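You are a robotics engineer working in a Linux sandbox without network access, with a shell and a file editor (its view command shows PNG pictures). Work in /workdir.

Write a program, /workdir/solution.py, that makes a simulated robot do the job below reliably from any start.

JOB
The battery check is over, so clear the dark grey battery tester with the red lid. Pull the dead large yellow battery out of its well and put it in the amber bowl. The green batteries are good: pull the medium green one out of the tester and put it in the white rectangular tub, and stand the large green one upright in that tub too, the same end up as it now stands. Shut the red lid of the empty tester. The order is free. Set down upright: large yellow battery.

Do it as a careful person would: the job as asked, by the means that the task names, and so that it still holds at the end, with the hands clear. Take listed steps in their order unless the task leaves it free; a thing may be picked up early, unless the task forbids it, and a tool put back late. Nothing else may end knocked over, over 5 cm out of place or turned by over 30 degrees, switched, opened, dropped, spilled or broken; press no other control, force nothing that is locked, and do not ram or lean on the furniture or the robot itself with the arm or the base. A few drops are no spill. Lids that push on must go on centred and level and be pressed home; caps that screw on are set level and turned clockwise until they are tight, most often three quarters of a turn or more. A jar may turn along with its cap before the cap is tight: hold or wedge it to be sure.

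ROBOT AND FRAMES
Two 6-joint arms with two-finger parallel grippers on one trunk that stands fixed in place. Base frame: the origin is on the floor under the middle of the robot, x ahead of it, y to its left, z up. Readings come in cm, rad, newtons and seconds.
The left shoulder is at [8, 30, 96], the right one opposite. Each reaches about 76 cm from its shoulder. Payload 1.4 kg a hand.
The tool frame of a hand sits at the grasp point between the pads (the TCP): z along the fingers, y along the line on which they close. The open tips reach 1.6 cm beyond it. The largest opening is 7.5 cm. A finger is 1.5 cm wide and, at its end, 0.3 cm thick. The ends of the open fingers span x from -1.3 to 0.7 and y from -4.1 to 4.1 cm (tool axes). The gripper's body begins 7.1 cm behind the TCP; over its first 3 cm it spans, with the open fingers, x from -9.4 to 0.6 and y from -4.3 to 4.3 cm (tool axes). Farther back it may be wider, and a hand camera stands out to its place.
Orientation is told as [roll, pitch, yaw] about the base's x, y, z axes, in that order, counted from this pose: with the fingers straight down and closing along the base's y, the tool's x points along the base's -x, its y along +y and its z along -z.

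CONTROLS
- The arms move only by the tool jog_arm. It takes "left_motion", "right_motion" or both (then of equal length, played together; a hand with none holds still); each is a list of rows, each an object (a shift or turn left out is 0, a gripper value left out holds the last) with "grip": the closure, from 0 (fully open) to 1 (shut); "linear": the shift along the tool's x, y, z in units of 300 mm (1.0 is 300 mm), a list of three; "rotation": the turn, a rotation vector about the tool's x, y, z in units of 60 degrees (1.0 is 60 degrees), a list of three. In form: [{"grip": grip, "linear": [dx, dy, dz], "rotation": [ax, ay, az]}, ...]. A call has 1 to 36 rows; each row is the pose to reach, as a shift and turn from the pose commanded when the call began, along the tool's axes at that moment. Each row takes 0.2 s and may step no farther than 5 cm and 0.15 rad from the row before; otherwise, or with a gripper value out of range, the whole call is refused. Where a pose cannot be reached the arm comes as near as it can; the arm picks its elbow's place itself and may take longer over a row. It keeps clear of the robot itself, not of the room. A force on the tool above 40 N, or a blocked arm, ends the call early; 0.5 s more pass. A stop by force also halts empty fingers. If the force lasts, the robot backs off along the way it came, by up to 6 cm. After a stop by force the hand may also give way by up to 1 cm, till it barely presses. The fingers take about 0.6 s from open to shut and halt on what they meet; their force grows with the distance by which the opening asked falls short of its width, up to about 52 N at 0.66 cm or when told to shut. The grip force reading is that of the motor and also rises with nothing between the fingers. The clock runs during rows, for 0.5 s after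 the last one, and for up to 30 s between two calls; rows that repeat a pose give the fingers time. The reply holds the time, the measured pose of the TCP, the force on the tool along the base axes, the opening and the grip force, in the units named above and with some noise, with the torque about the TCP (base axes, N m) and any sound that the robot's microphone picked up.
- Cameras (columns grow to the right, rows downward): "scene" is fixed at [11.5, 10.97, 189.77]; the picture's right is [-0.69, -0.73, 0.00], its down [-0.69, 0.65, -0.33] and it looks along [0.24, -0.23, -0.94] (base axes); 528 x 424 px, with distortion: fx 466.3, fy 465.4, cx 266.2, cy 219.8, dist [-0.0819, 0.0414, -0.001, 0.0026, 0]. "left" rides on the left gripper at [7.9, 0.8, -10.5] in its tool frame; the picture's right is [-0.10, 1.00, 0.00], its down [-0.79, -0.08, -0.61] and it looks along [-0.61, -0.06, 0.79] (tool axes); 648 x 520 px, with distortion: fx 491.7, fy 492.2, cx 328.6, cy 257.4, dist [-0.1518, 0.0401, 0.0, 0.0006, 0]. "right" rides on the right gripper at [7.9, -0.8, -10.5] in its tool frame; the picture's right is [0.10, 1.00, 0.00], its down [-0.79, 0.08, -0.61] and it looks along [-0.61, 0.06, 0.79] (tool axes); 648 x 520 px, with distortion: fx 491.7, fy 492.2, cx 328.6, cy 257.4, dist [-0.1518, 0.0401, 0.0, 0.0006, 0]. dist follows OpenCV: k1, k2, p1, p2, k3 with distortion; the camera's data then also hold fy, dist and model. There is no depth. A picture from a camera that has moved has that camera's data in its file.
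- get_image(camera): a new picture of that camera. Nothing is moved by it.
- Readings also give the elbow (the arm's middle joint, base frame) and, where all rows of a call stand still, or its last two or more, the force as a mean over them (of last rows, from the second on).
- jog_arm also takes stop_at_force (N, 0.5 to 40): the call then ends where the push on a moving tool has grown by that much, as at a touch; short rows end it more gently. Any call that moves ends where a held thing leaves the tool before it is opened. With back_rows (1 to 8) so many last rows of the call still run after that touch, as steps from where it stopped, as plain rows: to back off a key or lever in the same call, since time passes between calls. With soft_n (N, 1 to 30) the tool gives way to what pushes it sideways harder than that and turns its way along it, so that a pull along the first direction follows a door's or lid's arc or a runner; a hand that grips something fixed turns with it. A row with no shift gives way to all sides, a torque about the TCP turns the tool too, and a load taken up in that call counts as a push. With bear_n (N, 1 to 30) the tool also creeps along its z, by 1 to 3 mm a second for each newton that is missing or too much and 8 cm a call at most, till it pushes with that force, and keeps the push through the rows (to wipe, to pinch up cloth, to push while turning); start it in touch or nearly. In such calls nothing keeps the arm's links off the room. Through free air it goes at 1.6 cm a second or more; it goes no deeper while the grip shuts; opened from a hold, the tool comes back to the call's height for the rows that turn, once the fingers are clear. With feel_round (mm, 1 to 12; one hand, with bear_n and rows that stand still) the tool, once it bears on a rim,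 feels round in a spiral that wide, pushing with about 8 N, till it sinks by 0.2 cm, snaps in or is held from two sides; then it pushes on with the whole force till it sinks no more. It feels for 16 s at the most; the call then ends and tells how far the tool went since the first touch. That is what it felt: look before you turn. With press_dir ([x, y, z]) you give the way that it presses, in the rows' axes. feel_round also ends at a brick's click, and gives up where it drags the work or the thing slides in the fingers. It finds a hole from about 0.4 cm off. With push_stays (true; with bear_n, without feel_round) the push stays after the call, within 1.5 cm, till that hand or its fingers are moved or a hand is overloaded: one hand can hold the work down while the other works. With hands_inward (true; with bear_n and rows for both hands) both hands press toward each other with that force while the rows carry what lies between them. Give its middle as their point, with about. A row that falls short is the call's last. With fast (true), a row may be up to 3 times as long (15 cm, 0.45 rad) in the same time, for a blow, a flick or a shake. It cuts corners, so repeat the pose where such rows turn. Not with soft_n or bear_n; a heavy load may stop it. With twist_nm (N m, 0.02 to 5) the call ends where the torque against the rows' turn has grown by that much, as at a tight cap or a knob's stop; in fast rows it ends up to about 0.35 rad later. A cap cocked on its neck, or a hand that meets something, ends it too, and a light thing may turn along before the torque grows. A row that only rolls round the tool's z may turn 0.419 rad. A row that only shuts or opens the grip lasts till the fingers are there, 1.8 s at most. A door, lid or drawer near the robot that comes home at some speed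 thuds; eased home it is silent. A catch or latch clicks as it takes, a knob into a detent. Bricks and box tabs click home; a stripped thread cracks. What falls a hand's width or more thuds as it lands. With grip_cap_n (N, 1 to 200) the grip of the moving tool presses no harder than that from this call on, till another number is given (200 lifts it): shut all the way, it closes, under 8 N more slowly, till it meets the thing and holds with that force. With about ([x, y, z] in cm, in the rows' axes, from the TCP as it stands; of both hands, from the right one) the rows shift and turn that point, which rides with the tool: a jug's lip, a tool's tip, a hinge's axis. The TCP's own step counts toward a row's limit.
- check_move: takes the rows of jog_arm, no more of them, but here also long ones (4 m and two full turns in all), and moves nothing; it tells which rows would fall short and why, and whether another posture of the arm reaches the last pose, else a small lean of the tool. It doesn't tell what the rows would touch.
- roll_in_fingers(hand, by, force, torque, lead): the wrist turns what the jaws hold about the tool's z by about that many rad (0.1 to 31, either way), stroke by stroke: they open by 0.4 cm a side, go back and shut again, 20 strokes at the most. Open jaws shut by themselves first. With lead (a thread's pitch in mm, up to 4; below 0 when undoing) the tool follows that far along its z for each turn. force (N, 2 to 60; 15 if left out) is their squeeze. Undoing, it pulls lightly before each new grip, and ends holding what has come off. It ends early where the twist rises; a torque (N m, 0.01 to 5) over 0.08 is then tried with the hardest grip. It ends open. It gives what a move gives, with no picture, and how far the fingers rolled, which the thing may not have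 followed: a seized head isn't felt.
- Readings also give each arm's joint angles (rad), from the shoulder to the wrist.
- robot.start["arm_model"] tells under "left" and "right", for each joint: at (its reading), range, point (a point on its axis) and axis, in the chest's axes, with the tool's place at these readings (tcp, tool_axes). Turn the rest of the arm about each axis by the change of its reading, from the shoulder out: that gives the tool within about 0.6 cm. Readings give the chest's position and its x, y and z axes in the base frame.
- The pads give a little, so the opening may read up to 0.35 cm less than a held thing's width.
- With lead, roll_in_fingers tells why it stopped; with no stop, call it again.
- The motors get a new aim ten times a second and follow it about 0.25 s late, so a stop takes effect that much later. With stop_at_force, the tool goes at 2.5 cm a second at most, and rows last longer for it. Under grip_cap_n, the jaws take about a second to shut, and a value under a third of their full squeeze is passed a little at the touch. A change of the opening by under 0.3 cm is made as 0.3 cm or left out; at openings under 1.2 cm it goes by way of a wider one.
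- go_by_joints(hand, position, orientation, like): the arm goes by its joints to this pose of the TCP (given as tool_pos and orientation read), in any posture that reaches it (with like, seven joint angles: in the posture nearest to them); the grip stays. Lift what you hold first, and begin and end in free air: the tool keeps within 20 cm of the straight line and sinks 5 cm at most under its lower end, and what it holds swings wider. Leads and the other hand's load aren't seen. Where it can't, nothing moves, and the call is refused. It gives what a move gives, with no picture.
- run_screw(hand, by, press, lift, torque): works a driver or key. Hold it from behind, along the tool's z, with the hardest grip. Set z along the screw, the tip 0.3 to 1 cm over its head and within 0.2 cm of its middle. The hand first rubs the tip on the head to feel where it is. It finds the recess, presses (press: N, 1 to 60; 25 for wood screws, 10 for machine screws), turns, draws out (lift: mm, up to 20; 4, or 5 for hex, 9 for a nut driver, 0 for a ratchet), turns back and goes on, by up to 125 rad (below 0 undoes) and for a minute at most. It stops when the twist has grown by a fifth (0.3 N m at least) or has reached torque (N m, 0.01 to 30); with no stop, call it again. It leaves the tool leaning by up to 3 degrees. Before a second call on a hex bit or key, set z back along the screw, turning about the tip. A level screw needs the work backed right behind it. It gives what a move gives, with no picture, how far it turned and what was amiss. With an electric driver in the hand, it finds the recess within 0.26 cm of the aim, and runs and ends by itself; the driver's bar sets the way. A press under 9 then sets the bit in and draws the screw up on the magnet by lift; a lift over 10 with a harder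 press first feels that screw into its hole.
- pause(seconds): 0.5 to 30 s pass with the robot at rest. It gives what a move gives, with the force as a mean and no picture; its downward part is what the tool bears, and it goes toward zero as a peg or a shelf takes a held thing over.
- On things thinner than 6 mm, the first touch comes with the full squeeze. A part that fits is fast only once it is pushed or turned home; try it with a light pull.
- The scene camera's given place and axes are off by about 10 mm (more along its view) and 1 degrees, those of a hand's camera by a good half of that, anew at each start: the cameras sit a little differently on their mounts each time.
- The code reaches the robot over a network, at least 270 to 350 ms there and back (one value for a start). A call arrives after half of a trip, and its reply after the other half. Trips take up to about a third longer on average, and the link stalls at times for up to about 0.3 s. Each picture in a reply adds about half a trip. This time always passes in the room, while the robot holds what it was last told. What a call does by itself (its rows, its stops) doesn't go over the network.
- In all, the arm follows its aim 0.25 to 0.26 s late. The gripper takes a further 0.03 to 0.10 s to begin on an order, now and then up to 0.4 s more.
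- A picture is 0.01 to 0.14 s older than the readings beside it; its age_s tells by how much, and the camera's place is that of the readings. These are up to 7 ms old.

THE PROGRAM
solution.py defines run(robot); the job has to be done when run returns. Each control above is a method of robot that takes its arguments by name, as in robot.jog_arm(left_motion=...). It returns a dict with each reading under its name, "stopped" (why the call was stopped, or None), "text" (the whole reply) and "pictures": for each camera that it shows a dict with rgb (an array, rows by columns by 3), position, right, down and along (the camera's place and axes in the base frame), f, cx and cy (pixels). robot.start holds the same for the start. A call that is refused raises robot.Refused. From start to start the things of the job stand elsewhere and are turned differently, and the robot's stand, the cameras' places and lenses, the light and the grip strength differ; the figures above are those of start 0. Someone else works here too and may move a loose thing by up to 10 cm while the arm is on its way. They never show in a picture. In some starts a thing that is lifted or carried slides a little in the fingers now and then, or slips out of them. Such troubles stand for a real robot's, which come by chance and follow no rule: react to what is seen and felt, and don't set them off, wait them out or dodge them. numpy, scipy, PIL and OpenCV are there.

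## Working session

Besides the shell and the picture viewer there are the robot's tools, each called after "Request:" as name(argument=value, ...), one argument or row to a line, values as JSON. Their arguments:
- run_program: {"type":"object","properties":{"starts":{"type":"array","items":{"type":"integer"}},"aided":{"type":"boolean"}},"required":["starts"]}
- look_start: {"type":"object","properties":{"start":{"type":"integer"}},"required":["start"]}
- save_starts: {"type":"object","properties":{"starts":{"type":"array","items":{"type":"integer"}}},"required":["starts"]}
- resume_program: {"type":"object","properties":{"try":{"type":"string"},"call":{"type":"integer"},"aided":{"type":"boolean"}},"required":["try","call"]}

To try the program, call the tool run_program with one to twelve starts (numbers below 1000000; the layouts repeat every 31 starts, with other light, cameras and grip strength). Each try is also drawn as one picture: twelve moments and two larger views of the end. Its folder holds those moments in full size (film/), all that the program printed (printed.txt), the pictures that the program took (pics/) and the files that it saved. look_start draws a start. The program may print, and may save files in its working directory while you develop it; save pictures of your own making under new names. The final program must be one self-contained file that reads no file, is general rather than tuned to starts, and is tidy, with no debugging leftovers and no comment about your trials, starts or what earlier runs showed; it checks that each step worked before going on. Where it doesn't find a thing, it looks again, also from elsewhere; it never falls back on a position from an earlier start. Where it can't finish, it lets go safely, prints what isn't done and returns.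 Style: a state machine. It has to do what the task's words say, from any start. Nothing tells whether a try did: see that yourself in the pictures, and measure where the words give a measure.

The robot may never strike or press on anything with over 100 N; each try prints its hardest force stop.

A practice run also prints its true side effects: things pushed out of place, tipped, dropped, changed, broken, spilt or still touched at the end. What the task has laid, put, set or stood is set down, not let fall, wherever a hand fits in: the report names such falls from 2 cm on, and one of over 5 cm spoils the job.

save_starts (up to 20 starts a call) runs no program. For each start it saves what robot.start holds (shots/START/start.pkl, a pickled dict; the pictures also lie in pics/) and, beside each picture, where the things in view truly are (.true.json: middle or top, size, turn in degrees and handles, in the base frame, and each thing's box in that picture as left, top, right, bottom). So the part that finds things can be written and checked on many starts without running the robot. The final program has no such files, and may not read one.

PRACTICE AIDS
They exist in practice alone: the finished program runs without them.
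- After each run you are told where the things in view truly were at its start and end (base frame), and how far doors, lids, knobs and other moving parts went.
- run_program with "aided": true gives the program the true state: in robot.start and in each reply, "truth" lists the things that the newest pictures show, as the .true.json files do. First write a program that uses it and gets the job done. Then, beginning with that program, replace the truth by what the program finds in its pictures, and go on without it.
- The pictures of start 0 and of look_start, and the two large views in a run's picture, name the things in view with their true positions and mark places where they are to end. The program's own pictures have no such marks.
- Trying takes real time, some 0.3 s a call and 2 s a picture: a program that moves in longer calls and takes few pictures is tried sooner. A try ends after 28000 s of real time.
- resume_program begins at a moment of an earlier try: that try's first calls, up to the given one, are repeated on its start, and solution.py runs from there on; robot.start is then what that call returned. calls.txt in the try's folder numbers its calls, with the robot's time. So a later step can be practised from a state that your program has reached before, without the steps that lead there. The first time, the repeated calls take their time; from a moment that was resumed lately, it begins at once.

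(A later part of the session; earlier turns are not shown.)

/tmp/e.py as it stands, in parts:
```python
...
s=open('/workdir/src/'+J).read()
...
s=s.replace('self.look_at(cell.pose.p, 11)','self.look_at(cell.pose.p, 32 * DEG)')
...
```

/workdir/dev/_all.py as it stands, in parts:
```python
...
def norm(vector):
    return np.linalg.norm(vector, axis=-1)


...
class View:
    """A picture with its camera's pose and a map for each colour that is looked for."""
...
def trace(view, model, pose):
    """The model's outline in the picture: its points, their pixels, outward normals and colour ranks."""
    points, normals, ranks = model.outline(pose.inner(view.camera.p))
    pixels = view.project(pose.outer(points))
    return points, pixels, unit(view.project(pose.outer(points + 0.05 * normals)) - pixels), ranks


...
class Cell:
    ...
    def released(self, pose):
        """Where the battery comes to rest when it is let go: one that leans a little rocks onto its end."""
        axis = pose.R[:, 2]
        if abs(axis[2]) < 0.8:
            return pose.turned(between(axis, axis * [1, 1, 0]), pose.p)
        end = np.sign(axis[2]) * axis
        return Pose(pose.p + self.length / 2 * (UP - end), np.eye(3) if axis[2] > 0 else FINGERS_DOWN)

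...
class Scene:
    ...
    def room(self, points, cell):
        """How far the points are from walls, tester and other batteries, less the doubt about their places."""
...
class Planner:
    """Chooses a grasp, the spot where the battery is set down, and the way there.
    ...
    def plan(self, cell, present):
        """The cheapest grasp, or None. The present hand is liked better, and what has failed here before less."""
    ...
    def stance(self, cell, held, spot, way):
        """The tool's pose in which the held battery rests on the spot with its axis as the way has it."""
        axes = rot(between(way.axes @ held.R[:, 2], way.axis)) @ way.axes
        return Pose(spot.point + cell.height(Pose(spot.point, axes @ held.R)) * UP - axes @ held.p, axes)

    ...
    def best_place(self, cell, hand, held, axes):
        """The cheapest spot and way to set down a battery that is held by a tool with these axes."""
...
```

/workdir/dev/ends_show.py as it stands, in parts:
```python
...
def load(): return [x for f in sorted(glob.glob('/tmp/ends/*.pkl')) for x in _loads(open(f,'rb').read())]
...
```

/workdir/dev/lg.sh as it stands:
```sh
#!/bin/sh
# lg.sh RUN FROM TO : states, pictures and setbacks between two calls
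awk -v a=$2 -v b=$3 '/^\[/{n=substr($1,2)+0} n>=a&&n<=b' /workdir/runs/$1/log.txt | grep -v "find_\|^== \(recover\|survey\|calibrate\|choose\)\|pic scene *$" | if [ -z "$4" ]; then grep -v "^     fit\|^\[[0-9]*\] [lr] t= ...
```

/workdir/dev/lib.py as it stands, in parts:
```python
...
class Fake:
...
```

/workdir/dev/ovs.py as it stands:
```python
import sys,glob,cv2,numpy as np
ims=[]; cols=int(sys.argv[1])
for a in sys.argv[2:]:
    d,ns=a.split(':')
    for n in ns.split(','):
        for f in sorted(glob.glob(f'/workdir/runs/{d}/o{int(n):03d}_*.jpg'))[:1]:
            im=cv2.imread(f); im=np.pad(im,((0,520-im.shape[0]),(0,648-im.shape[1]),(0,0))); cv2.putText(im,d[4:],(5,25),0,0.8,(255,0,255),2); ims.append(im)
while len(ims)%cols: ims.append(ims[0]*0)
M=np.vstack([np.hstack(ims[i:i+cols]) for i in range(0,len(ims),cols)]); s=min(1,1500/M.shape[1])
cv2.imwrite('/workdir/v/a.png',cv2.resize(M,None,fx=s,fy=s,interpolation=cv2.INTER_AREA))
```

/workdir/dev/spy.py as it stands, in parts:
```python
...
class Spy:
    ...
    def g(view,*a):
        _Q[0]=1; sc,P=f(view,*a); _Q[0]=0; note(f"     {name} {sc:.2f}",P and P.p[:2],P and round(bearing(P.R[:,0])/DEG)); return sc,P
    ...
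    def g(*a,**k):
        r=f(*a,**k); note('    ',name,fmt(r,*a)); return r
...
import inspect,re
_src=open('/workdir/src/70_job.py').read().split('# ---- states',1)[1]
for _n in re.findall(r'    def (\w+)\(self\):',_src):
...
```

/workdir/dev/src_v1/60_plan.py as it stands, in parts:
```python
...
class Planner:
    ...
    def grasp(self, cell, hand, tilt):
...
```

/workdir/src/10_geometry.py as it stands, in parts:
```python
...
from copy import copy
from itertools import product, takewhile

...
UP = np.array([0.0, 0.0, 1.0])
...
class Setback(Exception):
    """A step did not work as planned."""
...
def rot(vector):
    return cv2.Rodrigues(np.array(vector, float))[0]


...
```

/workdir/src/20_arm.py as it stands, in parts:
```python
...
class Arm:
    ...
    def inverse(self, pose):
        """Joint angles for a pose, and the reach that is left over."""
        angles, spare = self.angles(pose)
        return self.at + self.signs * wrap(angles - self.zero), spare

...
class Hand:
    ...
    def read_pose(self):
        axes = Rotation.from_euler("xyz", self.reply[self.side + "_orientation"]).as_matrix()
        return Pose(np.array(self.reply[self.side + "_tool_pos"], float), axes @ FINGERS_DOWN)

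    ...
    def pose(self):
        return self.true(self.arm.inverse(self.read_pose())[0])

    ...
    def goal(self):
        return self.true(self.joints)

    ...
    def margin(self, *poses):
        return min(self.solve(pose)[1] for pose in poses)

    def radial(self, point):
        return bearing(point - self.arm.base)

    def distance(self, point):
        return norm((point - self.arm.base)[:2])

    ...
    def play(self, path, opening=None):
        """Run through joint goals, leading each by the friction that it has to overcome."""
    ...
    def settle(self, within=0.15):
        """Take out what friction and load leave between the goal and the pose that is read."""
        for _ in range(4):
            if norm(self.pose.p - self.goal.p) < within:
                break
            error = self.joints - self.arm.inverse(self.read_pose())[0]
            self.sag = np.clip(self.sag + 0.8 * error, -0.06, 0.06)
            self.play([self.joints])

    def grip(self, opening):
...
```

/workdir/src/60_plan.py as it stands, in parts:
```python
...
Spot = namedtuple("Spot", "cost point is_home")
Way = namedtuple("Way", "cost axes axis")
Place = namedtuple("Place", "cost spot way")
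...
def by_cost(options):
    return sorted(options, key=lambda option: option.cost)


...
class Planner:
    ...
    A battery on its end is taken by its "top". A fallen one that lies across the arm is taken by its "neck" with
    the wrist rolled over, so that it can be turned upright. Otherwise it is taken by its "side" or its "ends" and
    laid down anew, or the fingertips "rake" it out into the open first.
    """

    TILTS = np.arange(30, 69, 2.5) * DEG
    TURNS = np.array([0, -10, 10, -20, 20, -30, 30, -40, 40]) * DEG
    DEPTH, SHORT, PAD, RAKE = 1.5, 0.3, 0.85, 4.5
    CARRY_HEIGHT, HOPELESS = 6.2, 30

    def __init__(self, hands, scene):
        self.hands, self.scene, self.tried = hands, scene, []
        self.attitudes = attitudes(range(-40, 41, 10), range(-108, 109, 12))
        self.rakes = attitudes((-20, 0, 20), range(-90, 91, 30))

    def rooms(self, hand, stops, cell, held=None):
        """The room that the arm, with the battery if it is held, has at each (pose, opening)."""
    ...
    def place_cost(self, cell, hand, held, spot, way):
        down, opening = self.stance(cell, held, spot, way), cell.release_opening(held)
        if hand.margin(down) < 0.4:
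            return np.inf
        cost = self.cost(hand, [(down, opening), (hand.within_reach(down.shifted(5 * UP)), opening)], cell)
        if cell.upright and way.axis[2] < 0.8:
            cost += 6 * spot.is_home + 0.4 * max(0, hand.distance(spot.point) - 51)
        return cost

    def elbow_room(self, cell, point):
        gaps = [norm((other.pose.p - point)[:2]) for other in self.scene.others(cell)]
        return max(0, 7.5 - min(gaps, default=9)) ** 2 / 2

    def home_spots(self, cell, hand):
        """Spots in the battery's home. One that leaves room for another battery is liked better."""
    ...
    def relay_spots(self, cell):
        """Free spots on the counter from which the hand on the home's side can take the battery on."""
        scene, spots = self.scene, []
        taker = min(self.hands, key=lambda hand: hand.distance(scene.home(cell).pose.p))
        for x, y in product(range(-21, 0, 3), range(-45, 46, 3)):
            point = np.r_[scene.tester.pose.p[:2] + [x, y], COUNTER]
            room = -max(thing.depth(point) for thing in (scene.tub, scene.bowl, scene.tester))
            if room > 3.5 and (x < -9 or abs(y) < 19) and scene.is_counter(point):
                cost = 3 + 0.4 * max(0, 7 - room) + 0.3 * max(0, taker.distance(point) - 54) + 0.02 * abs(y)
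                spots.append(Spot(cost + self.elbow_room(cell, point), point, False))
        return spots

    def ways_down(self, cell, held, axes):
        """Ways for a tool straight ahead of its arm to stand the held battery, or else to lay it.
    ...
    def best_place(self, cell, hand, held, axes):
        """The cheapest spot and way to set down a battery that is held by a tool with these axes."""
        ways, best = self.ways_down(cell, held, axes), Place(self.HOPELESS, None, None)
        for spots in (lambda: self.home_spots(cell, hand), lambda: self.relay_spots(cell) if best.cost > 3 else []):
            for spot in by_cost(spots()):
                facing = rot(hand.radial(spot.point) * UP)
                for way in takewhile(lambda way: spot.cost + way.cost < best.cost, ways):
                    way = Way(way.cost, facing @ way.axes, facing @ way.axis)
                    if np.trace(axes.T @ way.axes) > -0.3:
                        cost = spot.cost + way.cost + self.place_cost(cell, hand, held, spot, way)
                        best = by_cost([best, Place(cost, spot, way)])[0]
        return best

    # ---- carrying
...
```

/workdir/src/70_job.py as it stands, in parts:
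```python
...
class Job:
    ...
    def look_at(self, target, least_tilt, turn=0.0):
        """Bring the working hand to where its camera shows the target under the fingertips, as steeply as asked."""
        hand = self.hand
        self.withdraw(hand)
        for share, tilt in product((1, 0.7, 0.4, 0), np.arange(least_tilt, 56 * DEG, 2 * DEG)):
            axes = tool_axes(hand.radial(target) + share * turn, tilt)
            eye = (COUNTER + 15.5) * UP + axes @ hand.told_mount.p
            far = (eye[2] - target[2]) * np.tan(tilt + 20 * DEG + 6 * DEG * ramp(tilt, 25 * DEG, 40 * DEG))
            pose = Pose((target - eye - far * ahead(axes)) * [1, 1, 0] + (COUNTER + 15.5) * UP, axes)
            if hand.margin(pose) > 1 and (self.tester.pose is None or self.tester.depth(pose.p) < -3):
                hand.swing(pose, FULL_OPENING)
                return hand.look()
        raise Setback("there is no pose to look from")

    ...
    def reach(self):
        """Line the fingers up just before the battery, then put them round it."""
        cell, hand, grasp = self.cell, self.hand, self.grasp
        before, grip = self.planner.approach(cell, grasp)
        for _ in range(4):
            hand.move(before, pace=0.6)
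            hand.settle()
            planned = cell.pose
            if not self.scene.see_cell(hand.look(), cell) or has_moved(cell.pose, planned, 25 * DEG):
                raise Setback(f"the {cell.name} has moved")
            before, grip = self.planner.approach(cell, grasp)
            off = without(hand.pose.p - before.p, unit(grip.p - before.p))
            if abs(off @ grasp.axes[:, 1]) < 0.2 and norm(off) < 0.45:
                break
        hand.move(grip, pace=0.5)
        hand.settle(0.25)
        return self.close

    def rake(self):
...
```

```bash
cd /workdir; dev/lg.sh 036_start7 28 110 | grep -v "^     \(patches\|end_ev\)" | cut -c1-170 | head -50; grep "^\[\(64\|71\)\]" runs/036_start4/log.txt | cut -c1-420
```

```text
[31] pic right large[37.5, -15.0, 97.3]t1
== carry large green 
!! staged drop large green [ 50.75 -31.33 100.83]
!! SETBACK carry staged drop
[40] pic scene large[50.2, -31.8, 93.5]t90
== search large green 
[43] pic right 
     plan ('large green', ('right', 'side', 6.5))
== aim large green side o4.9 right t -59 tilt 35 yaw -3 slope -13 skew 3 at [ 47.96 -32.22  93.51] up [-0.94 -0.34 -0.01]
[46] pic right 
== reach large green 
[53] pic right 
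[55] pic right 
== close large green 
== lift large green 
[63] pic right large[49.9, -31.7, 96.3]t89
== carry large green 
     route [([ 47.56, -31.95, 100.21]), ([ 43.89, -18.77, 100.26]), ([ 40.21,  -5.58, 100.42]), ([ 40.21,  -5.58, 100.42])]
[66] pic right large[42.6, -5.0, 99.4]t94
== lower large green place [40.29 -5.03 91.4 ] axis [ 0.21 -0.97 -0.08] c12.2 False held [ 0.19 -0.03  1.06] [ 0.84 -0.03 -0.54]
== release large green 
== verify large green 
[77] pic right large[42.7, -4.8, 93.1]t90
     plan ('large green', ('right', 'neck', 1.7))
== aim large green neck o5.2 right t 55 tilt 36 yaw 95 slope 10 skew 8 at [40.64 -5.03 93.17] up [ 0.2  -0.98 -0.01]
[80] pic right 
== reach large green 
[87] pic right 
== close large green 
== lift large green 
[93] pic right large[42.2, -5.1, 95.8]t89
== carry large green 
     route [([40.8 , -7.08, 99.74]), ([ 41.29, -19.16, 102.72]), ([ 41.79, -31.23, 102.9 ]), ([ 41.79, -31.23, 102.9 ])]
[97] pic right large[44.0, -30.9, 100.2]
== lower large green place [ 42.25 -31.25  91.8 ] axis [ 0. -0.  1.] c1.0 True held [ 1.57 -0.05  1.69] [-0.82  0.02 -0.57]
== release large green 
== verify large green 
[109] pic right large[45.2, -31.0, 94.8]
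     plan ('large yellow', ('right', 'top', 0.7))
     plan ('medium green', ('right', 'top', 1.7))
== aim large yellow top o4.0 right t 52 tilt 52 yaw -0 slope 0 skew 0 at [55.31 -1.61 95.65] up [0. 0. 1.]
[64] r t=139 n=3 read=[ 60.95  -4.14 100.9 ] F=[1.3 1.4 0.3] w=6.51 gf=0.1  ["right hand out of reach, approached as far as the arm can: row 1 (row 1: the arm can't take that pose from this posture; short by 0.0 cm and 0.052 rad)"]
[71] r t=158 n=20 read=[ 50.19 -14.39 108.04] F=[5.4 0.2 4.2] w=7.5 gf=0.0  ['right hand out of reach, approached as far as the arm can: row 20 (row 20: joint 4 at its end (1 is at the shoulder); short by 1.1 cm and 0.035 rad)']
```

```bash
cd /workdir; cat dev/lib.py | head -30; python3 - <<'E'
import pickle,numpy as np
np.set_printoptions(precision=3,suppress=True,linewidth=200)
S,L=pickle.load(open('runs/036_start4/log.pkl','rb'))
print(np.array(S['arm_model']['right']['range']).T)
for n in (62,63,64,65,66,67,68,70,71):
    name,kw,r=L[n-1]
    if name=='jog_arm': print(n,r['right_joint angles'],r['right_tool_pos'],r['right_orientation'])
E
grep -l "out of reach" runs/0[23]*/log.txt | head -20; grep -h "out of reach" runs/0[23]*/log.txt | grep -o "row [0-9]*: .*" | cut -c1-150 | head -20
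```

```text
import glob,pickle,sys,os,json,time
src=''.join(open(f).read() for f in sorted(glob.glob('/workdir/src/[0-8]*.py')))
exec(compile(src,'/workdir/dev/_all.py','exec')); open('/workdir/dev/_all.py','w').write(src)
np.set_printoptions(precision=2,suppress=True,linewidth=200)
class Fake:
    class Refused(Exception): pass
    def __init__(s,st): s.start=pickle.load(open(f'/workdir/shots/{st%31}/start.pkl','rb')) if isinstance(st,int) else st
def mosaic(ims,cols,out='/workdir/v/a.png',scale=1):
    ims=list(ims); h=max(i.shape[0] for i in ims); w=max(i.shape[1] for i in ims)
    ims=[np.pad(i,((0,h-i.shape[0]),(0,w-i.shape[1]),(0,0))) for i in ims]
    while len(ims)%cols: ims.append(ims[0]*0)
    M=np.vstack([np.hstack(ims[i:i+cols]) for i in range(0,len(ims),cols)])
    if scale!=1: M=cv2.resize(M,None,fx=scale,fy=scale,interpolation=cv2.INTER_AREA if scale<1 else cv2.INTER_CUBIC)
    cv2.imwrite(out,M[...,::-1])
def overlay(view,items,txt='',gamma=0.7):
    im=(255*(view.picture['rgb']/255.)**gamma).astype(np.uint8)
    for model,pose in items:
        for u in trace(view,model,pose)[1]:
            if np.abs(u).max()<3000: cv2.circle(im,tuple((u*16).astype(int)),16,(0,255,255),-1,cv2.LINE_AA,4)
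    if isinstance(view,HandView): im=np.ascontiguousarray(im[::-1,::-1])
    cv2.putText(im,txt,(5,im.shape[0]-10),0,0.7,(255,0,255),2)
    return im
[[-2.583 -1.536  0.     0.035 -1.536  0.035 -2.059]
 [ 3.019  2.059  0.     3.054  1.536  3.107  2.059]]
63 [0.438, 0.654, 0.0, 1.108, 0.384, 1.581, 0.058] [61.24, -4.05, 101.35] [0.077, -0.991, 0.333]
64 [0.438, 0.658, 0.0, 1.107, 0.405, 1.583, 0.056] [60.95, -4.14, 100.9] [0.069, -0.97, 0.34]
65 [0.438, 0.672, 0.0, 0.977, 0.489, 1.581, 0.056] [61.43, -3.99, 104.12] [0.075, -1.002, 0.335]
66 [0.438, 0.67, 0.0, 0.983, 0.485, 1.583, 0.056] [61.42, -3.99, 104.11] [0.075, -1.004, 0.335]
67 [0.438, 0.557, 0.0, 1.03, 0.557, 1.581, 0.054] [58.79, -5.2, 107.3] [0.073, -0.995, 0.339]
68 [-0.466, -0.288, 0.0, 1.625, 1.346, 1.616, 0.18] [27.21, -40.64, 109.38] [0.043, -0.461, -0.667]
71 [0.251, 0.745, 0.0, 0.4, 1.539, 1.203, -0.478] [50.19, -14.39, 108.04] [0.099, -0.571, 0.787]
runs/034_start3/log.txt
runs/036_start4/log.txt
row 1: the arm can't take that pose from this posture; short by 0.0 cm and 0.07 rad)"]
row 1: the arm can't take that pose from this posture; short by 0.0 cm and 0.052 rad)"]
row 20: joint 4 at its end (1 is at the shoulder); short by 1.1 cm and 0.035 rad)']
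```

```bash
cd /workdir; dev/lg.sh 036_start4 72 200 | grep "end_ev\|== aim\|== lower\|large\[" | cut -c1-170 | awk '/end_ev/{printf "%s ",$2; next} {print}' | head -40; python3 dev/ovs.py 3 036_start4:76,78,83,103,105,110
```

```text
-0.01 -0.02 0.04 -0.14 -0.05 0.18 == aim large green rake o0.0 left t -41 tilt 55 yaw -30 slope 0 skew 78 at [61.38 -1.75 93.21] up [ 0.31  0.95 -0.02]
0.47 [100] pic scene large[56.0, 2.5, 93.1]t90
-0.12 0.07 0.11 0.16 0.22 0.08 == aim large green side o5.0 right t 137 tilt 48 yaw 58 slope -13 skew 3 at [55.5  -0.29 93.33] up [ 0.29  0.96 -0.01]
0.36 0.65 0.58 [139] pic right large[56.1, 2.4, 96.3]t90
[143] pic right large[52.8, -29.3, 99.8]t98
== lower large green place [ 52.26 -32.32  91.4 ] axis [ 0.    0.99 -0.13] c14.6 False held [-0.16 -0.    0.84] [-0.68  0.    0.73]
[155] pic right large[53.2, -29.1, 93.1]t90
0.18 == aim large green neck o5.0 right t 71 tilt 28 yaw -49 slope -18 skew 5 at [ 52.6  -31.82  93.08] up [ 0.03  1.   -0.02]
0.36 0.98 [172] pic right large[53.3, -29.1, 95.8]t90
[176] pic right large[61.5, -10.0, 100.3]t6
== lower large green place [ 61.49 -12.7   91.8 ] axis [0.1  0.03 0.99] c3.8 True held [ 1.42 -0.03  1.93] [-0.93  0.   -0.36]
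[190] pic right large[61.9, -9.8, 94.8]
0.57 == aim large yellow top o4.0 left t 58 tilt 58 yaw -13 slope 0 skew 0 at [67.26 16.08 95.65] up [0. 0. 1.]
```

View /workdir/v/a.png

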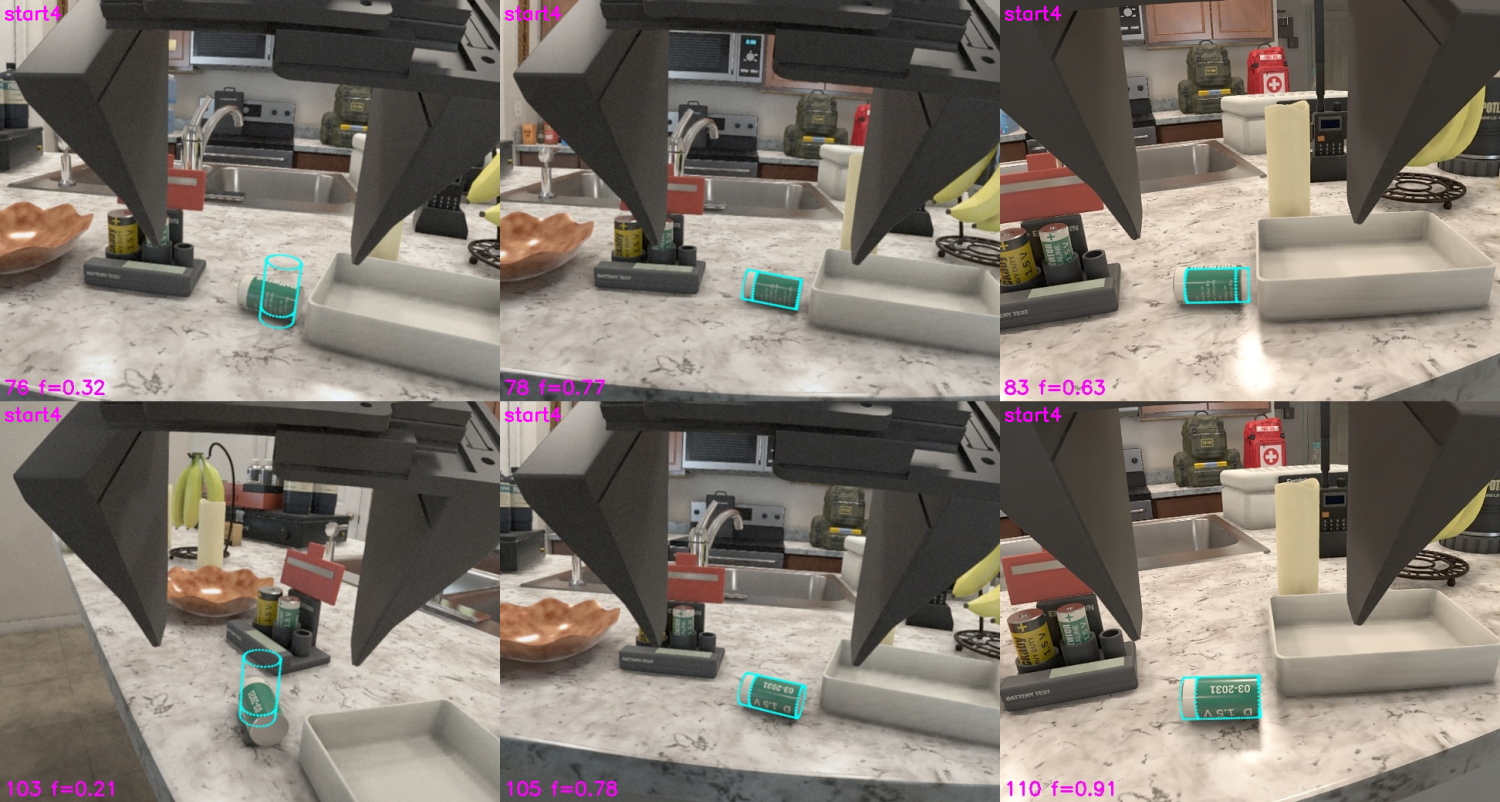

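```bash
cd /workdir; for r in 036_start1 036_start6; do python3 - $r <<'E'
import pickle,numpy as np,sys
S,L=pickle.load(open(f'runs/{sys.argv[1]}/log.pkl','rb'))
last={}
for n,(name,kw,r) in enumerate(L,1):
    for t in r.get('truth') or []:
        if t['name'] in('battery tub','amber bowl','battery tester'):
            c=np.array(t['centre'])
            if t['name'] in last and np.linalg.norm(c-last[t['name']][1])>0.3: print(sys.argv[1],t['name'],last[t['name']],'->',n,c)
            last[t['name']]=(n,c)
E
done; dev/lg.sh 036_start1 42 150 | grep -v "^     \(patches\|end_ev\|plan\|route\)" | cut -c1-170 | head -50
```

```text
036_start1 battery tub (40, array([ 58.6, -10.3,  93.4])) -> 41 [58.5 -8.8 93.4]
036_start1 battery tub (61, array([58.5, -8.8, 93.4])) -> 62 [59.5 -8.  93.4]
036_start1 battery tub (77, array([59.5, -8. , 93.4])) -> 78 [60.  -7.6 93.4]
036_start1 battery tub (96, array([60. , -7.6, 93.4])) -> 97 [60.1 -7.2 93.4]
036_start1 battery tub (97, array([60.1, -7.2, 93.4])) -> 98 [60.2 -6.9 93.4]
036_start1 battery tub (102, array([60.3, -7. , 93.4])) -> 103 [60.  -7.1 93.4]
036_start6 battery tub (115, array([ 55.5, -17.1,  93.4])) -> 116 [ 55.8 -17.2  93.4]
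036_start6 battery tub (120, array([ 55.8, -17.2,  93.4])) -> 121 [ 56.3 -17.3  93.4]
036_start6 battery tub (178, array([ 56.3, -17.3,  93.4])) -> 179 [ 57.1 -17.1  93.4]
036_start6 battery tub (179, array([ 57.1, -17.1,  93.4])) -> 180 [ 57.5 -17.1  93.4]
036_start6 battery tub (191, array([ 57.6, -17.1,  93.4])) -> 192 [ 57.8 -16.7  93.4]
036_start6 battery tester (253, array([66.2, 15. , 95. ])) -> 254 [65.9 15.1 95. ]
!! SETBACK carry staged drop
[47] pic scene large[55.6, -2.8, 93.5]t90 tub[58.5, -8.8, 93.4]
== search large green 
[50] pic right 
== examine large green 
[52] pic right 
== aim large green rake o0.0 right t -142 tilt 48 yaw 56 slope 34 skew 56 at [55.18 -2.89 93.3 ] up [-0.34  0.94  0.01]
[55] pic right 
== rake large green 
[66] pic scene large[58.5, -1.6, 93.4]t90 tub[59.5, -8.0, 93.4]
== search large green 
[69] pic right 
== examine large green 
[71] pic right 
== aim large green rake o0.0 right t 135 tilt 50 yaw 29 slope 0 skew 81 at [57.9  -1.35 93.28] up [-0.34  0.94  0.01]
[74] pic right 
== rake large green 
[82] pic scene large[59.7, -1.2, 93.4]t90 tub[60.0, -7.6, 93.4]
== search large green 
[85] pic right 
== aim large green ends o7.5 right t 129 tilt 45 yaw 29 slope 0 skew 84 at [59.11 -1.05 93.22] up [-0.38  0.93  0.01]
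[88] pic right 
== reach large green 
[91] pic right 
[96] pic right 
== close large green 
== lift large green 
[108] pic right large[60.6, -0.8, 96.5]t90 tub[60.0, -7.1, 93.4]
== carry large green 
[113] pic right large[49.4, -23.0, 99.5]t89
== lower large green place [ 48.69 -23.43  91.4 ] axis [-0.41  0.91 -0.01] c12.0 False held [-0.68  0.04  1.35] [-0.02  1.    0.04]
== release large green 
== verify large green 
[125] pic right large[49.1, -23.3, 93.1]t90
== aim large green neck o4.9 right t 56 tilt 38 yaw -45 slope -15 skew 1 at [ 48.66 -23.33  92.77] up [-0.41  0.91 -0.03]
[128] pic right 
== reach large green 
[135] pic right 
== close large green 
== lift large green 
[141] pic right large[48.9, -23.3, 95.8]t89
== carry large green 
[146] pic right large[60.9, -2.6, 100.7]t2
== lower large green place [60.19 -3.06 91.8 ] axis [0. 0. 1.] c0.5 True held [ 1.33 -0.02  2.22] [-0.81  0.   -0.59]
```

```bash
cd /workdir; dev/lg.sh 036_start6 40 215 | grep "== aim\|== lower\|large\[\|!!\|== re\|== close" | cut -c1-170 | head -60; sed -n '/^\[250\]/,/^\[256\]/p' runs/036_start6/log.txt | cut -c1-160
```

```text
[41] pic scene large[56.5, -2.8, 93.1]t90 tub[55.5, -17.1, 93.4]
== aim large green side o5.2 right t 122 tilt 35 yaw 27 slope -13 skew 8 at [56.03 -4.57 92.75] up [ 0.58  0.82 -0.02]
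== reach large green 
== close large green 
[64] pic right large[56.3, -2.8, 95.7]t91
!! SETBACK carry the right arm stopped: stopped in row 6 (right hand): the held thing left the tool; 
[71] pic scene large[56.9, -1.7, 93.1]t90
== aim large green side o5.0 right t 129 tilt 40 yaw 60 slope 1 skew 5 at [55.94 -3.53 93.07] up [0.45 0.89 0.01]
== reach large green 
== close large green 
[89] pic right large[56.6, -1.7, 95.8]t90
[93] pic right large[52.0, -29.2, 99.6]t89
== lower large green place [ 51.15 -31.29  91.4 ] axis [-0.06  1.    0.02] c14.7 False held [-0.09 -0.    0.78] [-0.79 -0.    0.62]
== release large green 
[105] pic right large[52.4, -29.1, 93.1]t90
== aim large green neck o4.9 right t 70 tilt 28 yaw -49 slope -18 skew 1 at [ 51.57 -31.44  93.25] up [-0.04  1.   -0.02]
== reach large green 
== close large green 
!! SETBACK lift the right arm stopped: stopped in row 1 (right hand): the held thing left the tool; 
[131] pic scene large[53.2, -29.1, 93.1]t90 tub[56.3, -17.3, 93.4]
== aim large green ends o7.5 right t -65 tilt 35 yaw -2 slope 0 skew 87 at [ 52.31 -31.39  93.1 ] up [-0.02  1.   -0.01]
== reach large green 
== close large green 
[154] pic right large[53.0, -29.1, 96.0]t90
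[157] pic right large[52.1, -28.7, 99.1]t88
== lower large green place [ 51.16 -31.29  91.4 ] axis [-0.26  0.97 -0.01] c12.3 False held [0.37 0.05 1.19] [ 0.  1. -0.]
== release large green 
[169] pic right large[54.1, -28.5, 93.1]t90
== aim large green neck o4.1 right t 74 tilt 27 yaw -24 slope -21 skew 2 at [ 53.16 -30.78  93.25] up [-0.26  0.96 -0.01]
== reach large green 
== close large green 
[190] pic right large[54.7, -28.2, 94.8]t80 tub[57.6, -17.1, 93.4]
!! SETBACK carry the right arm stopped: stopped in row 4 (right hand): the held thing left the tool; 
[197] pic scene large[53.1, -26.2, 93.1]t90 tub[57.8, -16.7, 93.4]
== aim large green neck o5.3 right t 74 tilt 25 yaw 2 slope -24 skew 11 at [ 51.72 -28.38  93.54] up [-0.58  0.82  0.05]
== reach large green 
== close large green 
[215] pic right large[52.8, -26.3, 96.1]t90 tub[58.1, -16.5, 93.4]
[250] l t=460 n=1 read=[67.04 18.47 96.98] F=[ 1.   0.1 -0.2] w=4.0 gf=0.1  
[251] l t=461 n=1 read=[67.03 18.46 97.01] F=[ 3.6 -1.1  1. ] w=4.0 gf=0.0  
[252] l t=462 n=1 read=[66.98 18.37 96.87] F=[13.1 -2.8  2.9] w=4.0 gf=0.1  
== close large yellow battery 
[253] l t=463 n=3 read=[66.96 18.46 96.83] F=[ 6.6 -0.9  0.7] w=3.16 gf=54.5  
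== lift large yellow battery 
[254] l t=466 n=7 read=[66.49 18.46 99.19] F=[-5.3  1.6 -3.3] w=3.16 gf=54.9  
[255] l t=467 n=1 read=[ 66.73  18.45 100.36] F=[-11.5   2.9  -6.6] w=3.16 gf=55.1  
[256] pic left large[66.8, 18.4, 99.3] lid[70.2, 15.2, 101.3]a100.0 medium[66.7, 14.3, 96.2] tester[65.9, 15.1, 95.0]
```

```bash
cd /workdir; dev/lg.sh 036_start6 105 195 | grep "plan\|find_tub" | cut -c1-170; sed -n '/^\[108\]/,/^\[126\]/p' runs/036_start6/log.txt | grep -v "end_ev" | cut -c1-140; grep find_tub runs/036_start6/log.txt | head -12 | tr '\n' ';'; python3 dev/ovs.py 3 036_start6:108,114,119,172,182,190; cat dev/p4.py
```

```text
     plan ('large green', ('right', 'neck', 5.0))
     plan ('large green', ('right', 'ends', 7.1))
     plan ('large green', ('right', 'neck', 7.1))
[108] pic right 
     fit [ 51.35 -31.66  93.04] up=[-0.05  1.   -0.01] f=0.74 
[109] r t=222 n=4 read=[ 50.56 -24.52  99.59] F=[-7.8 -2.9 -3.9] w=4.88 gf=0.2  
== reach large green battery 
[110] r t=224 n=3 read=[ 51.26 -25.25  98.61] F=[0.3 0.7 1.6] w=4.88 gf=0.1  
[111] r t=225 n=1 read=[ 51.15 -25.56  97.81] F=[-5.5 -1.2 -1.8] w=4.88 gf=0.0  
[112] r t=226 n=1 read=[ 51.08 -25.67  97.83] F=[-5.  -2.2 -1.9] w=4.88 gf=0.1  
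[113] r t=227 n=1 read=[ 51.08 -25.68  97.83] F=[-3.5 -1.  -1.5] w=4.88 gf=0.0  
[114] r t=228 n=1 read=[ 51.1  -25.69  97.97] F=[-4.5 -2.2 -2.4] w=4.88 gf=0.0  
[115] pic right 
     fit [ 51.35 -31.65  92.92] up=[-0.05  1.   -0.01] f=0.75 
[116] r t=231 n=7 read=[ 52.63 -26.31  96.08] F=[-2.3  0.4  3.1] w=4.88 gf=0.3  
[117] r t=232 n=1 read=[ 52.64 -26.31  96.08] F=[3.6 3.  9.4] w=4.88 gf=0.1  
[118] r t=233 n=1 read=[ 52.66 -26.29  95.98] F=[0.2 2.1 7.9] w=4.88 gf=0.0  
[119] r t=234 n=1 read=[ 52.65 -26.27  95.9 ] F=[-2.6 -0.7  9.6] w=4.88 gf=0.1  
[120] r t=235 n=1 read=[ 52.63 -26.27  95.83] F=[-3.6  0.  11.7] w=4.88 gf=0.2  
== close large green battery 
[121] r t=236 n=3 read=[ 52.37 -26.45  95.58] F=[-2.3  0.4 11.5] w=2.96 gf=54.7  
== lift large green battery 
[122] r t=239 n=7 read=[ 51.04 -26.74  95.84] F=[-7.6 -1.5 -0.9] w=2.92 gf=54.3  
[123] r t=240 n=1 read=[ 51.54 -26.55  96.19] F=[ 0.5 -0.2 -1.6] w=2.88 gf=54.9  
[124] r t=241 n=1 read=[ 52.15 -26.37  96.77] F=[-4.3 -1.6 -3.6] w=2.88 gf=54.9  
[125] r t=242 n=1 read=[ 52.37 -26.3   98.04] F=[-0.8  0.6 -1.7] w=0.0 gf=42.2 stopped in row 1 (right hand): the held thing left the tool; 
!! SETBACK lift the right arm stopped: stopped in row 1 (right hand): the held thing left the tool; the commanded pose is now the measured o
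== recover large green battery 
[126] r t=244 n=3 read=[ 52.36 -26.26  97.97] F=[ 0.4  0.  -0.8] w=0.0 gf=42.2  
     find_tub 0.69 [ 55.   -17.75] 140;     find_tub 0.70 [ 55.   -17.75] 140;     find_tub 0.70 [ 55.   -17.75] 140;     find_tub 0.69 [ 55.   -17.75] 140;     find_tub 0.65 [ 55.   -17.75] 140;     find_tub 0.65 [ 55.   -17.75] 140;     find_tub 0.70 [ 55.   -17.75] 140;     find_tub 0.03 [ 56.5 -16.5] 132;     find_tub 0.17 [ 66.  -29.5] 64;     find_tub 0.70 [ 55.75 -18.  ] 144;     find_tub 0.68 [ 55.75 -18.  ] 144;     find_tub 0.68 [ 55.75 -18.  ] 144;__name__='x'; exec(open('/workdir/dev/p1.py').read())
_t=open('/workdir/dev/p2.py').read(); exec(_t[_t.index('def lying'):_t.index('for k in range')])
def sample_case(g):
  while True:
    n=int(g.integers(20)); job=setup(n); sc=job.scene; i=int(g.integers(3)); c=job.cells[i]
    if i>0:
        sc.cells[0].pose=level(sc.tub.pose.outer([4*g.choice([-1,1]),0,3.45])); sc.cells[0].set_down=True
    start=c.pose.p; home=sc.home(c); c.in_well=False
    where=g.choice(['counter','counter','home','wall','head'])
    for _ in range(300):
        yaw=g.uniform(0,6.28)
        if where in('counter','head'):
            p=start+g.uniform(0,1)*(home.pose.p-start)+np.r_[g.normal(0,4,2),0]
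            if (where=='counter' and home.depth(p)>0) or p[0]<sc.tester.pose.p[0]-23: continue
        elif where=='home' or home is sc.bowl: p=home.pose.outer([g.uniform(-8,8),g.uniform(-5,5),0]) if home is sc.tub else home.pose.p+np.r_[g.normal(0,1.5,2),0]
        else:
            if g.random()<0.6: p=home.pose.outer([g.uniform(-7,7),g.choice([-1,1])*(6.6-c.radius),0]); yaw=bearing(home.pose.R[:,0])+g.choice([0,np.pi])
            else: p=home.pose.outer([g.choice([-1,1])*(9.6-c.radius),g.uniform(-4,4),0]); yaw=bearing(home.pose.R[:,1])+g.choice([0,np.pi])
        P=lying(p,yaw,c,sc.floor_at(p),180 if where=='head' else 90)
        if clear(sc,c,P):
            c.pose=P; c.set_down=False; return n,job,c,where,yaw
def sequence(job,c):
    sc,pl=job.scene,job.planner; out=[]; hand=job.hands[0]; T=0
    for step in range(7):
        if sc.is_done(c): return out,True,T
        t0=time.time(); gr=pl.plan(c,hand); T=max(T,time.time()-t0)
        if not gr: return out+['NONE'],False,T
        hand=gr.hand; pl.tried.append((c.pose.p,gr)); s=f"{gr.kind}{hand.side[0].upper()}{gr.cost:.0f}"
        if gr.kind=='rake':
            for far in np.arange(0.25,3.6,0.25):
                if not clear(sc,c,c.pose.shifted(0.25*gr.push)): break
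                c.pose=c.pose.shifted(0.25*gr.push)
            out.append(s); continue
        grip=pl.approach(c,gr)[1]; held=gripped(grip.inverse()@c.pose,gr.kind); hand.joints=hand.solve(hand.within_reach(grip.shifted(3*UP)))[0]
        t0=time.time(); p=pl.best_place(c,hand,held,gr.axes); T=max(T,time.time()-t0)
        if p.spot is None: return out+[s+'>NOPLACE'],False,T
        down=pl.stance(c,held,p.spot,p.way); way=[hand.goal]
        for q in pl.route(c,hand,held,down)+[down.shifted(1.5*UP)]: way+=way[-1].steps_to(q,1.5,0.1)
        m=hand.margin(*way); r=pl.rooms(hand,[(q,3.2) for q in way[2:]],c,held).min()
        lean=np.arccos(min(1,abs(p.way.axis[2])))/DEG
        out.append(s+f">{'H' if p.spot.is_home else 'r'}{p.cost:.0f}"+(f"/lean{lean:.0f}" if 1<lean<40 else '')+(f"!m{m:.1f}" if m<-0.5 else '')+(f"!r{r:.1f}" if r<-0.5 else ''))
        c.pose=c.released(down@held); c.set_down=True
    return out,sc.is_done(c),T
if len(sys.argv)>2:
  g=np.random.default_rng(int(sys.argv[1])); st=Counter()
  for k in range(int(sys.argv[2])):
    n,job,c,where,yaw=sample_case(g); h=job.nearest_hand(c.pose.p)
    head=f"{k:2d} L{n:<2d} {c.name[:8]:8s} {where:7s} d{norm((c.pose.p-h.arm.base)[:2]):3.0f} a{wrap(yaw-h.radial(c.pose.p))/DEG:5.0f}"
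    out,ok,T=sequence(job,c); st[len(out) if ok else 'fail']+=1
    print(head,'|',' '.join(out),'' if ok else 'FAIL',f"{T:.0f}s" if T>4 else '',flush=True)
  print(st)
```

View /workdir/v/a.png

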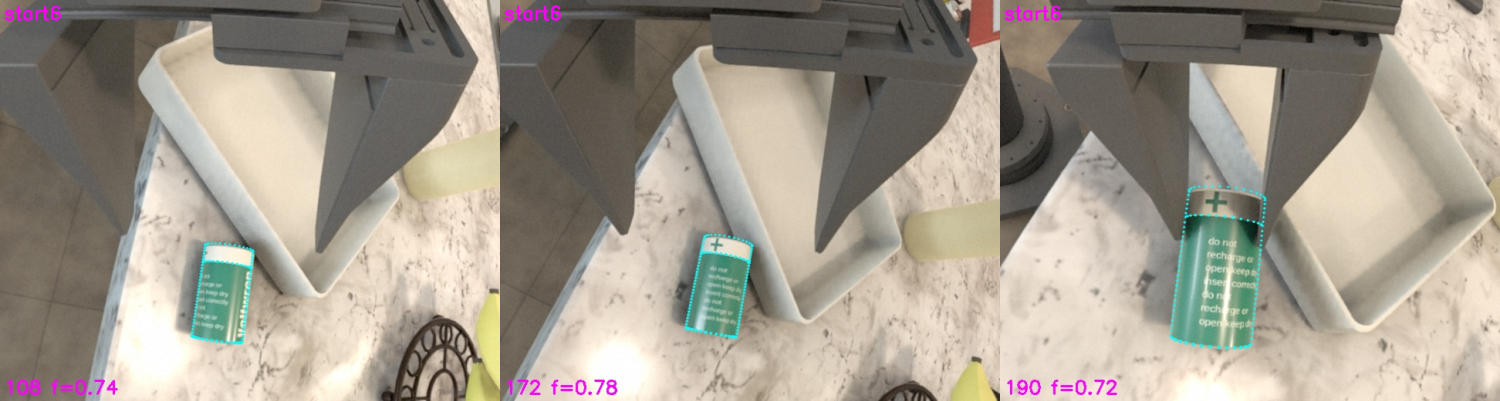

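```bash
cd /workdir; cat > dev/snaps.py <<'E'
exec(open('/workdir/dev/lib.py').read())
import io
class Any(tuple):
    def __new__(c,*a): return tuple.__new__(c,a)
def loads(b):
    u=pickle.Unpickler(io.BytesIO(b)); u.persistent_load=lambda k: None if k in('ROBOT','BIG') else Any if k in('Place','Grasp','Spot','Way') else globals().get(k,Any)
    return u.load()
def snaps(run,state):
    for n,name,b in pickle.load(open(f'{run}/snap.pkl','rb')):
        if name==state:
            try: yield n,loads(b)
            except Exception as e: print(run,n,e)
E
python3 - <<'E'
exec(open('/workdir/dev/snaps.py').read())
for run in sorted(glob.glob('/workdir/runs/03*')):
    if not os.path.exists(run+'/snap.pkl'): continue
    out=[]
    for n,job in snaps(run,'close'):
        h=job.hand; e=h.pose.p-h.goal.p
        out.append(f"{n}:{'W' if job.cell.in_well else job.grasp[3][0] if isinstance(job.grasp[3],str) else '?'}{norm(e):.1f}")
    print(run[-11:],' '.join(out))
E
```

```text
Traceback (most recent call last):
  File "<stdin>", line 7, in <module>
AttributeError: 'Job' object has no attribute 'grasp'
```

```bash
cd /workdir; python3 - <<'E'
exec(open('/workdir/dev/snaps.py').read())
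for run in sorted(glob.glob('/workdir/runs/03*')):
    if not os.path.exists(run+'/snap.pkl'): continue
    out=[]
    for n,job in snaps(run,'close'):
        h=job.hand; e=h.pose.p-h.goal.p; g=getattr(job,'grasp',[0]*4)
        out.append(f"{n}:{'W' if job.cell.in_well else g[3][0] if isinstance(g[3],str) else '?'}{norm(e):.1f}")
    print(run[-11:],' '.join(out))
E
```

```text
030_start13 91:W0.1 123:W0.1 151:?0.1 174:?0.1 204:?0.2
/032_start0 24:?0.2 93:W0.0 119:?0.0 151:W0.2 175:?0.1 189:?0.2
/032_start3 26:?0.1 65:?0.4 117:?0.2 144:?0.1 204:W0.4 335:W0.2
/033_start3 
/034_start0 24:t0.2 60:p0.0 93:p0.2 162:p0.2 198:p0.1 249:p0.2 275:p0.2 311:s0.2 350:p0.0 393:p0.5 443:s0.4
/034_start3 30:t0.1 60:p0.1 177:W0.2 367:e3.6 443:t3.7 482:t2.8 522:t0.1
/035_start0 24:t0.2 55:s0.2 85:n0.2 120:W0.1 151:W0.2 176:s0.2 208:n0.2
/035_start3 26:t0.2 80:s0.2 116:n0.2 152:W0.1 185:t0.2 230:W0.1 262:t0.1
/036_start1 32:t0.1 101:e0.3 137:n0.2 176:W0.2 207:t0.2 248:W0.1
/036_start4 55:t0.1 134:s0.3 167:n0.1 198:W0.2 229:n0.2 275:W0.2 312:t0.2
/036_start6 26:t0.2 59:s0.3 83:s0.1 120:n1.1 150:e0.1 183:n0.8 210:n0.2 252:W0.5 278:s0.1 324:n0.1 364:W0.1
/036_start7 26:t0.2 59:s0.2 89:n0.2 131:W0.1 163:t0.1 201:W0.2
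```

```bash
cd /workdir; cp -r src dev/src_v3; python3 dev/p4.py 5 60 > /tmp/p4_before.txt 2>&1 &
cd /workdir; sleep 3; python3 - <<'E'
import sys; sys.path.insert(0,'/workdir/dev'); from ed import sub
sub('20_arm.py','''        """Take out what friction and load leave between the goal and the pose that is read."""
        for _ in range(4):
            if norm(self.pose.p - self.goal.p) < within:
                break
            error = self.joints - self.arm.inverse(self.read_pose())[0]
            self.sag = np.clip(self.sag + 0.8 * error, -0.06, 0.06)
            self.play([self.joints])
''','''        """Take out what friction and load leave between the goal and the pose. Gives whether the way was free."""
        before = self.sag
        for _ in range(4):
            if norm(self.pose.p - self.goal.p) < within:
                break
            error = self.joints - self.arm.inverse(self.read_pose())[0]
            self.sag = np.clip(self.sag + 0.8 * error, -0.06, 0.06)
            self.play([self.joints])
        free = norm(self.pose.p - self.goal.p) < 0.7
        self.sag = self.sag if free else before
        return free
''')
sub('70_job.py','''        hand.settle(0.25)
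        return self.close
''','''        if not hand.settle(0.25):
            raise Setback("something is in the way of the fingers")
        return self.close
''')
sub('70_job.py','if hand.margin(pose) > 1 and (self.tester','if hand.margin(pose) > 1.6 and (self.tester')
sub('60_plan.py','''            cost += 6 * spot.is_home + 0.4 * max(0, hand.distance(spot.point) - 51)
''','''            neck_room = self.scene.room(spot.point + 4 * way.axis + 2 * UP, cell)
            cost += 6 * spot.is_home + 0.4 * max(0, hand.distance(spot.point) - 51) + max(0, 4 - neck_room)
''')
sub('60_plan.py','''        ways, best = self.ways_down(cell, held, axes), Place(self.HOPELESS, None, None)
        for spots in (lambda: self.home_spots(cell, hand), lambda: self.relay_spots(cell) if best.cost > 3 else []):
            for spot in by_cost(spots()):
                facing = rot(hand.radial(spot.point) * UP)
                for way in takewhile(lambda way: spot.cost + way.cost < best.cost, ways):
                    way = Way(way.cost, facing @ way.axes, facing @ way.axis)
                    if np.trace(axes.T @ way.axes) > -0.3:
                        cost = spot.cost + way.cost + self.place_cost(cell, hand, held, spot, way)
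                        best = by_cost([best, Place(cost, spot, way)])[0]
        return best
''','''        def best_of(spots, best):
            for spot in by_cost(spots):
                facing = rot(hand.radial(spot.point) * UP)
                for way in ways:
                    if spot.cost + way.cost >= best.cost:
                        break
                    way = Way(way.cost, facing @ way.axes, facing @ way.axis)
                    if np.trace(axes.T @ way.axes) > -0.3:
                        cost = spot.cost + way.cost + self.place_cost(cell, hand, held, spot, way)
                        best = by_cost([best, Place(cost, spot, way)])[0]
            return best

        ways = self.ways_down(cell, held, axes)
        at_home = best_of(self.home_spots(cell, hand), Place(self.HOPELESS, None, None))
        return at_home if at_home.cost < self.RELAY_COST else best_of(self.relay_spots(cell), at_home)
''')
sub('60_plan.py','CARRY_HEIGHT, HOPELESS = 6.2, 30','CARRY_HEIGHT, RELAY_COST, HOPELESS = 6.2, 3, 30')
sub('60_plan.py','''                cost = 3 + 0.4 * max(0, 7 - room) + 0.3 * max(0, taker.distance(point) - 54) + 0.02 * abs(y)
                spots.append(Spot(cost + self.elbow_room(cell, point), point, False))''','''                cost = 0.4 * max(0, 7 - room) + 0.3 * max(0, taker.distance(point) - 54) + 0.02 * abs(y)
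                spots.append(Spot(self.RELAY_COST + cost + self.elbow_room(cell, point), point, False))''')
sub('10_geometry.py','from itertools import product, takewhile','from itertools import product')
E
python3 dev/p4.py 5 60 > /tmp/p4_after.txt 2>&1; wait; paste -d'\n' /tmp/p4_before.txt /tmp/p4_after.txt | uniq -u | cut -c1-130 | head -70; tail -1 /tmp/p4_before.txt /tmp/p4_after.txt 2>/dev/null || tail -n1 /tmp/p4_*.txt
```

```text
 5 L15 large gr counter d 63 a -133 | sideR13>r15 neckR2>H1  7s
 5 L15 large gr counter d 63 a -133 | sideR13>r15 neckR2>H1  8s
13 L2  large gr counter d 53 a   30 | sideR7>r14 neckR2>H1  
13 L2  large gr counter d 53 a   30 | sideR7>r14 neckR2>H1  5s
15 L4  large ye wall    d 58 a  142 | sideL10>r12 neckL3>H0  
15 L4  large ye wall    d 58 a  142 | sideL10>r12 neckL3>H0  4s
17 L16 large gr counter d 42 a  -82 | sideL7>r13 neckL3>H1  5s
17 L16 large gr counter d 42 a  -82 | sideL7>r13 neckL3>H1  6s
18 L4  large gr wall    d 51 a  153 | rakeR15 sideR7>r13 neckR2>H1  7s
18 L4  large gr wall    d 51 a  153 | rakeR15 sideR7>r13 neckR2>H1  9s
33 L8  large gr counter d 50 a -139 | sideR7>r13 neckR4>H4/lean12  8s
33 L8  large gr counter d 50 a -139 | sideR7>r13 neckR4>H4/lean12  10s
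35 L19 large gr counter d 53 a -131 | sideR7>r16 neckR5>H1  9s
35 L19 large gr counter d 53 a -131 | sideR7>r16 neckR5>H1  11s
37 L15 large ye counter d 66 a  156 | sideL29>r12 neckL2>H0  
37 L15 large ye counter d 66 a  156 | sideL29>r12 neckL2>H0  5s
38 L4  large gr wall    d 52 a   54 | rakeR13 endsR8>r12 neckR4>H4/lean12  
38 L4  large gr wall    d 52 a   54 | rakeR13 endsR8>r13 neckR4>H4/lean12  4s
46 L4  large ye wall    d 58 a -175 | sideL10>r12 neckL2>H0  
46 L4  large ye wall    d 58 a -175 | sideL10>r12 neckL2>H0  5s
51 L2  large gr counter d 56 a  174 | sideL9>r14 neckL5>H2  5s
51 L2  large gr counter d 56 a  174 | sideL9>r14 neckL5>H2  6s
57 L14 large gr home    d 46 a   -8 | sideR7>r14 endsR7>r11 neckR5>H5/lean18  5s
57 L14 large gr home    d 46 a   -8 | sideR7>r14 endsR7>r11 neckR5>H5/lean18  6s
==> /tmp/p4_after.txt <==
Counter({2: 29, 1: 20, 3: 6, 'fail': 5})

==> /tmp/p4_before.txt <==
Counter({2: 29, 1: 20, 3: 6, 'fail': 5})
```

```bash
cd /workdir; grep FAIL /tmp/p4_after.txt | cut -c1-170; cat > dev/jobs.py <<'E'
exec(open('/workdir/dev/lib.py').read())
import io
def job_at(run,call,state=None):
    S,L=pickle.load(open(f'/workdir/runs/{run}/log.pkl','rb')); robot=Fake(S)
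    n,name,b=[x for x in pickle.load(open(f'/workdir/runs/{run}/snap.pkl','rb')) if x[0]<=call and state in(None,x[1])][-1]
    u=pickle.Unpickler(io.BytesIO(b)); u.persistent_load=lambda k: robot if k=='ROBOT' else None if k=='BIG' else globals()[k]
    job=u.load(); tried=job.planner; job.planner=Planner(job.hands,job.scene)
    for h in job.hands:
        if h.reply is None: h.reply=S
    pics=[e[2] for e in L[:n] if e[0]=='get_image' and e[1]['camera']=='scene']
    job.scene.counter=View(pics[0]['pictures']['scene'])
    return job,n,L
E
python3 - <<'E'
exec(open('/workdir/dev/jobs.py').read())
for call in (91,156):
    job,n,L=job_at('036_start6',call,'carry'); pl=job.planner; c=job.cell
    p=pl.best_place(c,job.hand,job.held,job.hand.goal.R); print(n,round(p.cost,1),p.spot,p.way.axis)
    c.pose=c.released(pl.stance(c,job.held,p.spot,p.way)@job.held); g=pl.plan(c,job.hand); print(g.kind,g.hand.side,g.cost)
print([(tuple(np.round(s.point[:2]).astype(int)),round(s.cost,1)) for s in by_cost(pl.relay_spots(c))[:14]])
E
```

```text
23 L4  large ye counter d 70 a   14 | NONE FAIL 
25 L4  large ye counter d 72 a -131 | NONE FAIL 
50 L19 large ye counter d 68 a  132 | NONE FAIL 
52 L8  medium g counter d 67 a -142 | rakeL25 NONE FAIL 
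59 L15 large ye counter d 61 a -156 | NONE FAIL 
89 16.5 Spot(cost=np.float64(4.362049186337517), point=array([ 51.15, -31.29,  91.4 ]), is_home=False) [-0.06  1.    0.02]
neck right 4.485092406111309
154 13.0 Spot(cost=np.float64(4.118868974048187), point=array([ 51.16, -31.29,  91.4 ]), is_home=False) [-0.42  0.9  -0.13]
neck right 3.480770357715621
[((np.int64(51), np.int64(2)), np.float64(3.9)), ((np.int64(51), np.int64(5)), np.float64(4.1)), ((np.int64(51), np.int64(-31)), np.float64(4.1)), ((np.int64(54), np.int64(2)), np.float64(4.3)), ((np.int64(54), np.int64(-1)), np.float64(4.5)), ((np.int64(51), np.int64(8)), np.float64(4.6)), ((np.int64(51), np.int64(-1)), np.float64(4.6)), ((np.int64(57), np.int64(-1)), np.float64(4.7)), ((np.int64(54), np.int64(5)), np.float64(4.8)), ((np.int64(54), np.int64(-31)), np.float64(4.8)), ((np.int64(51), np.int64(-28)), np.float64(5.0)), ((np.int64(51), np.int64(11)), np.float64(5.1)), ((np.int64(57), np.int64(-4)), np.float64(5.2)), ((np.int64(54), np.int64(8)), np.float64(5.3))]
```

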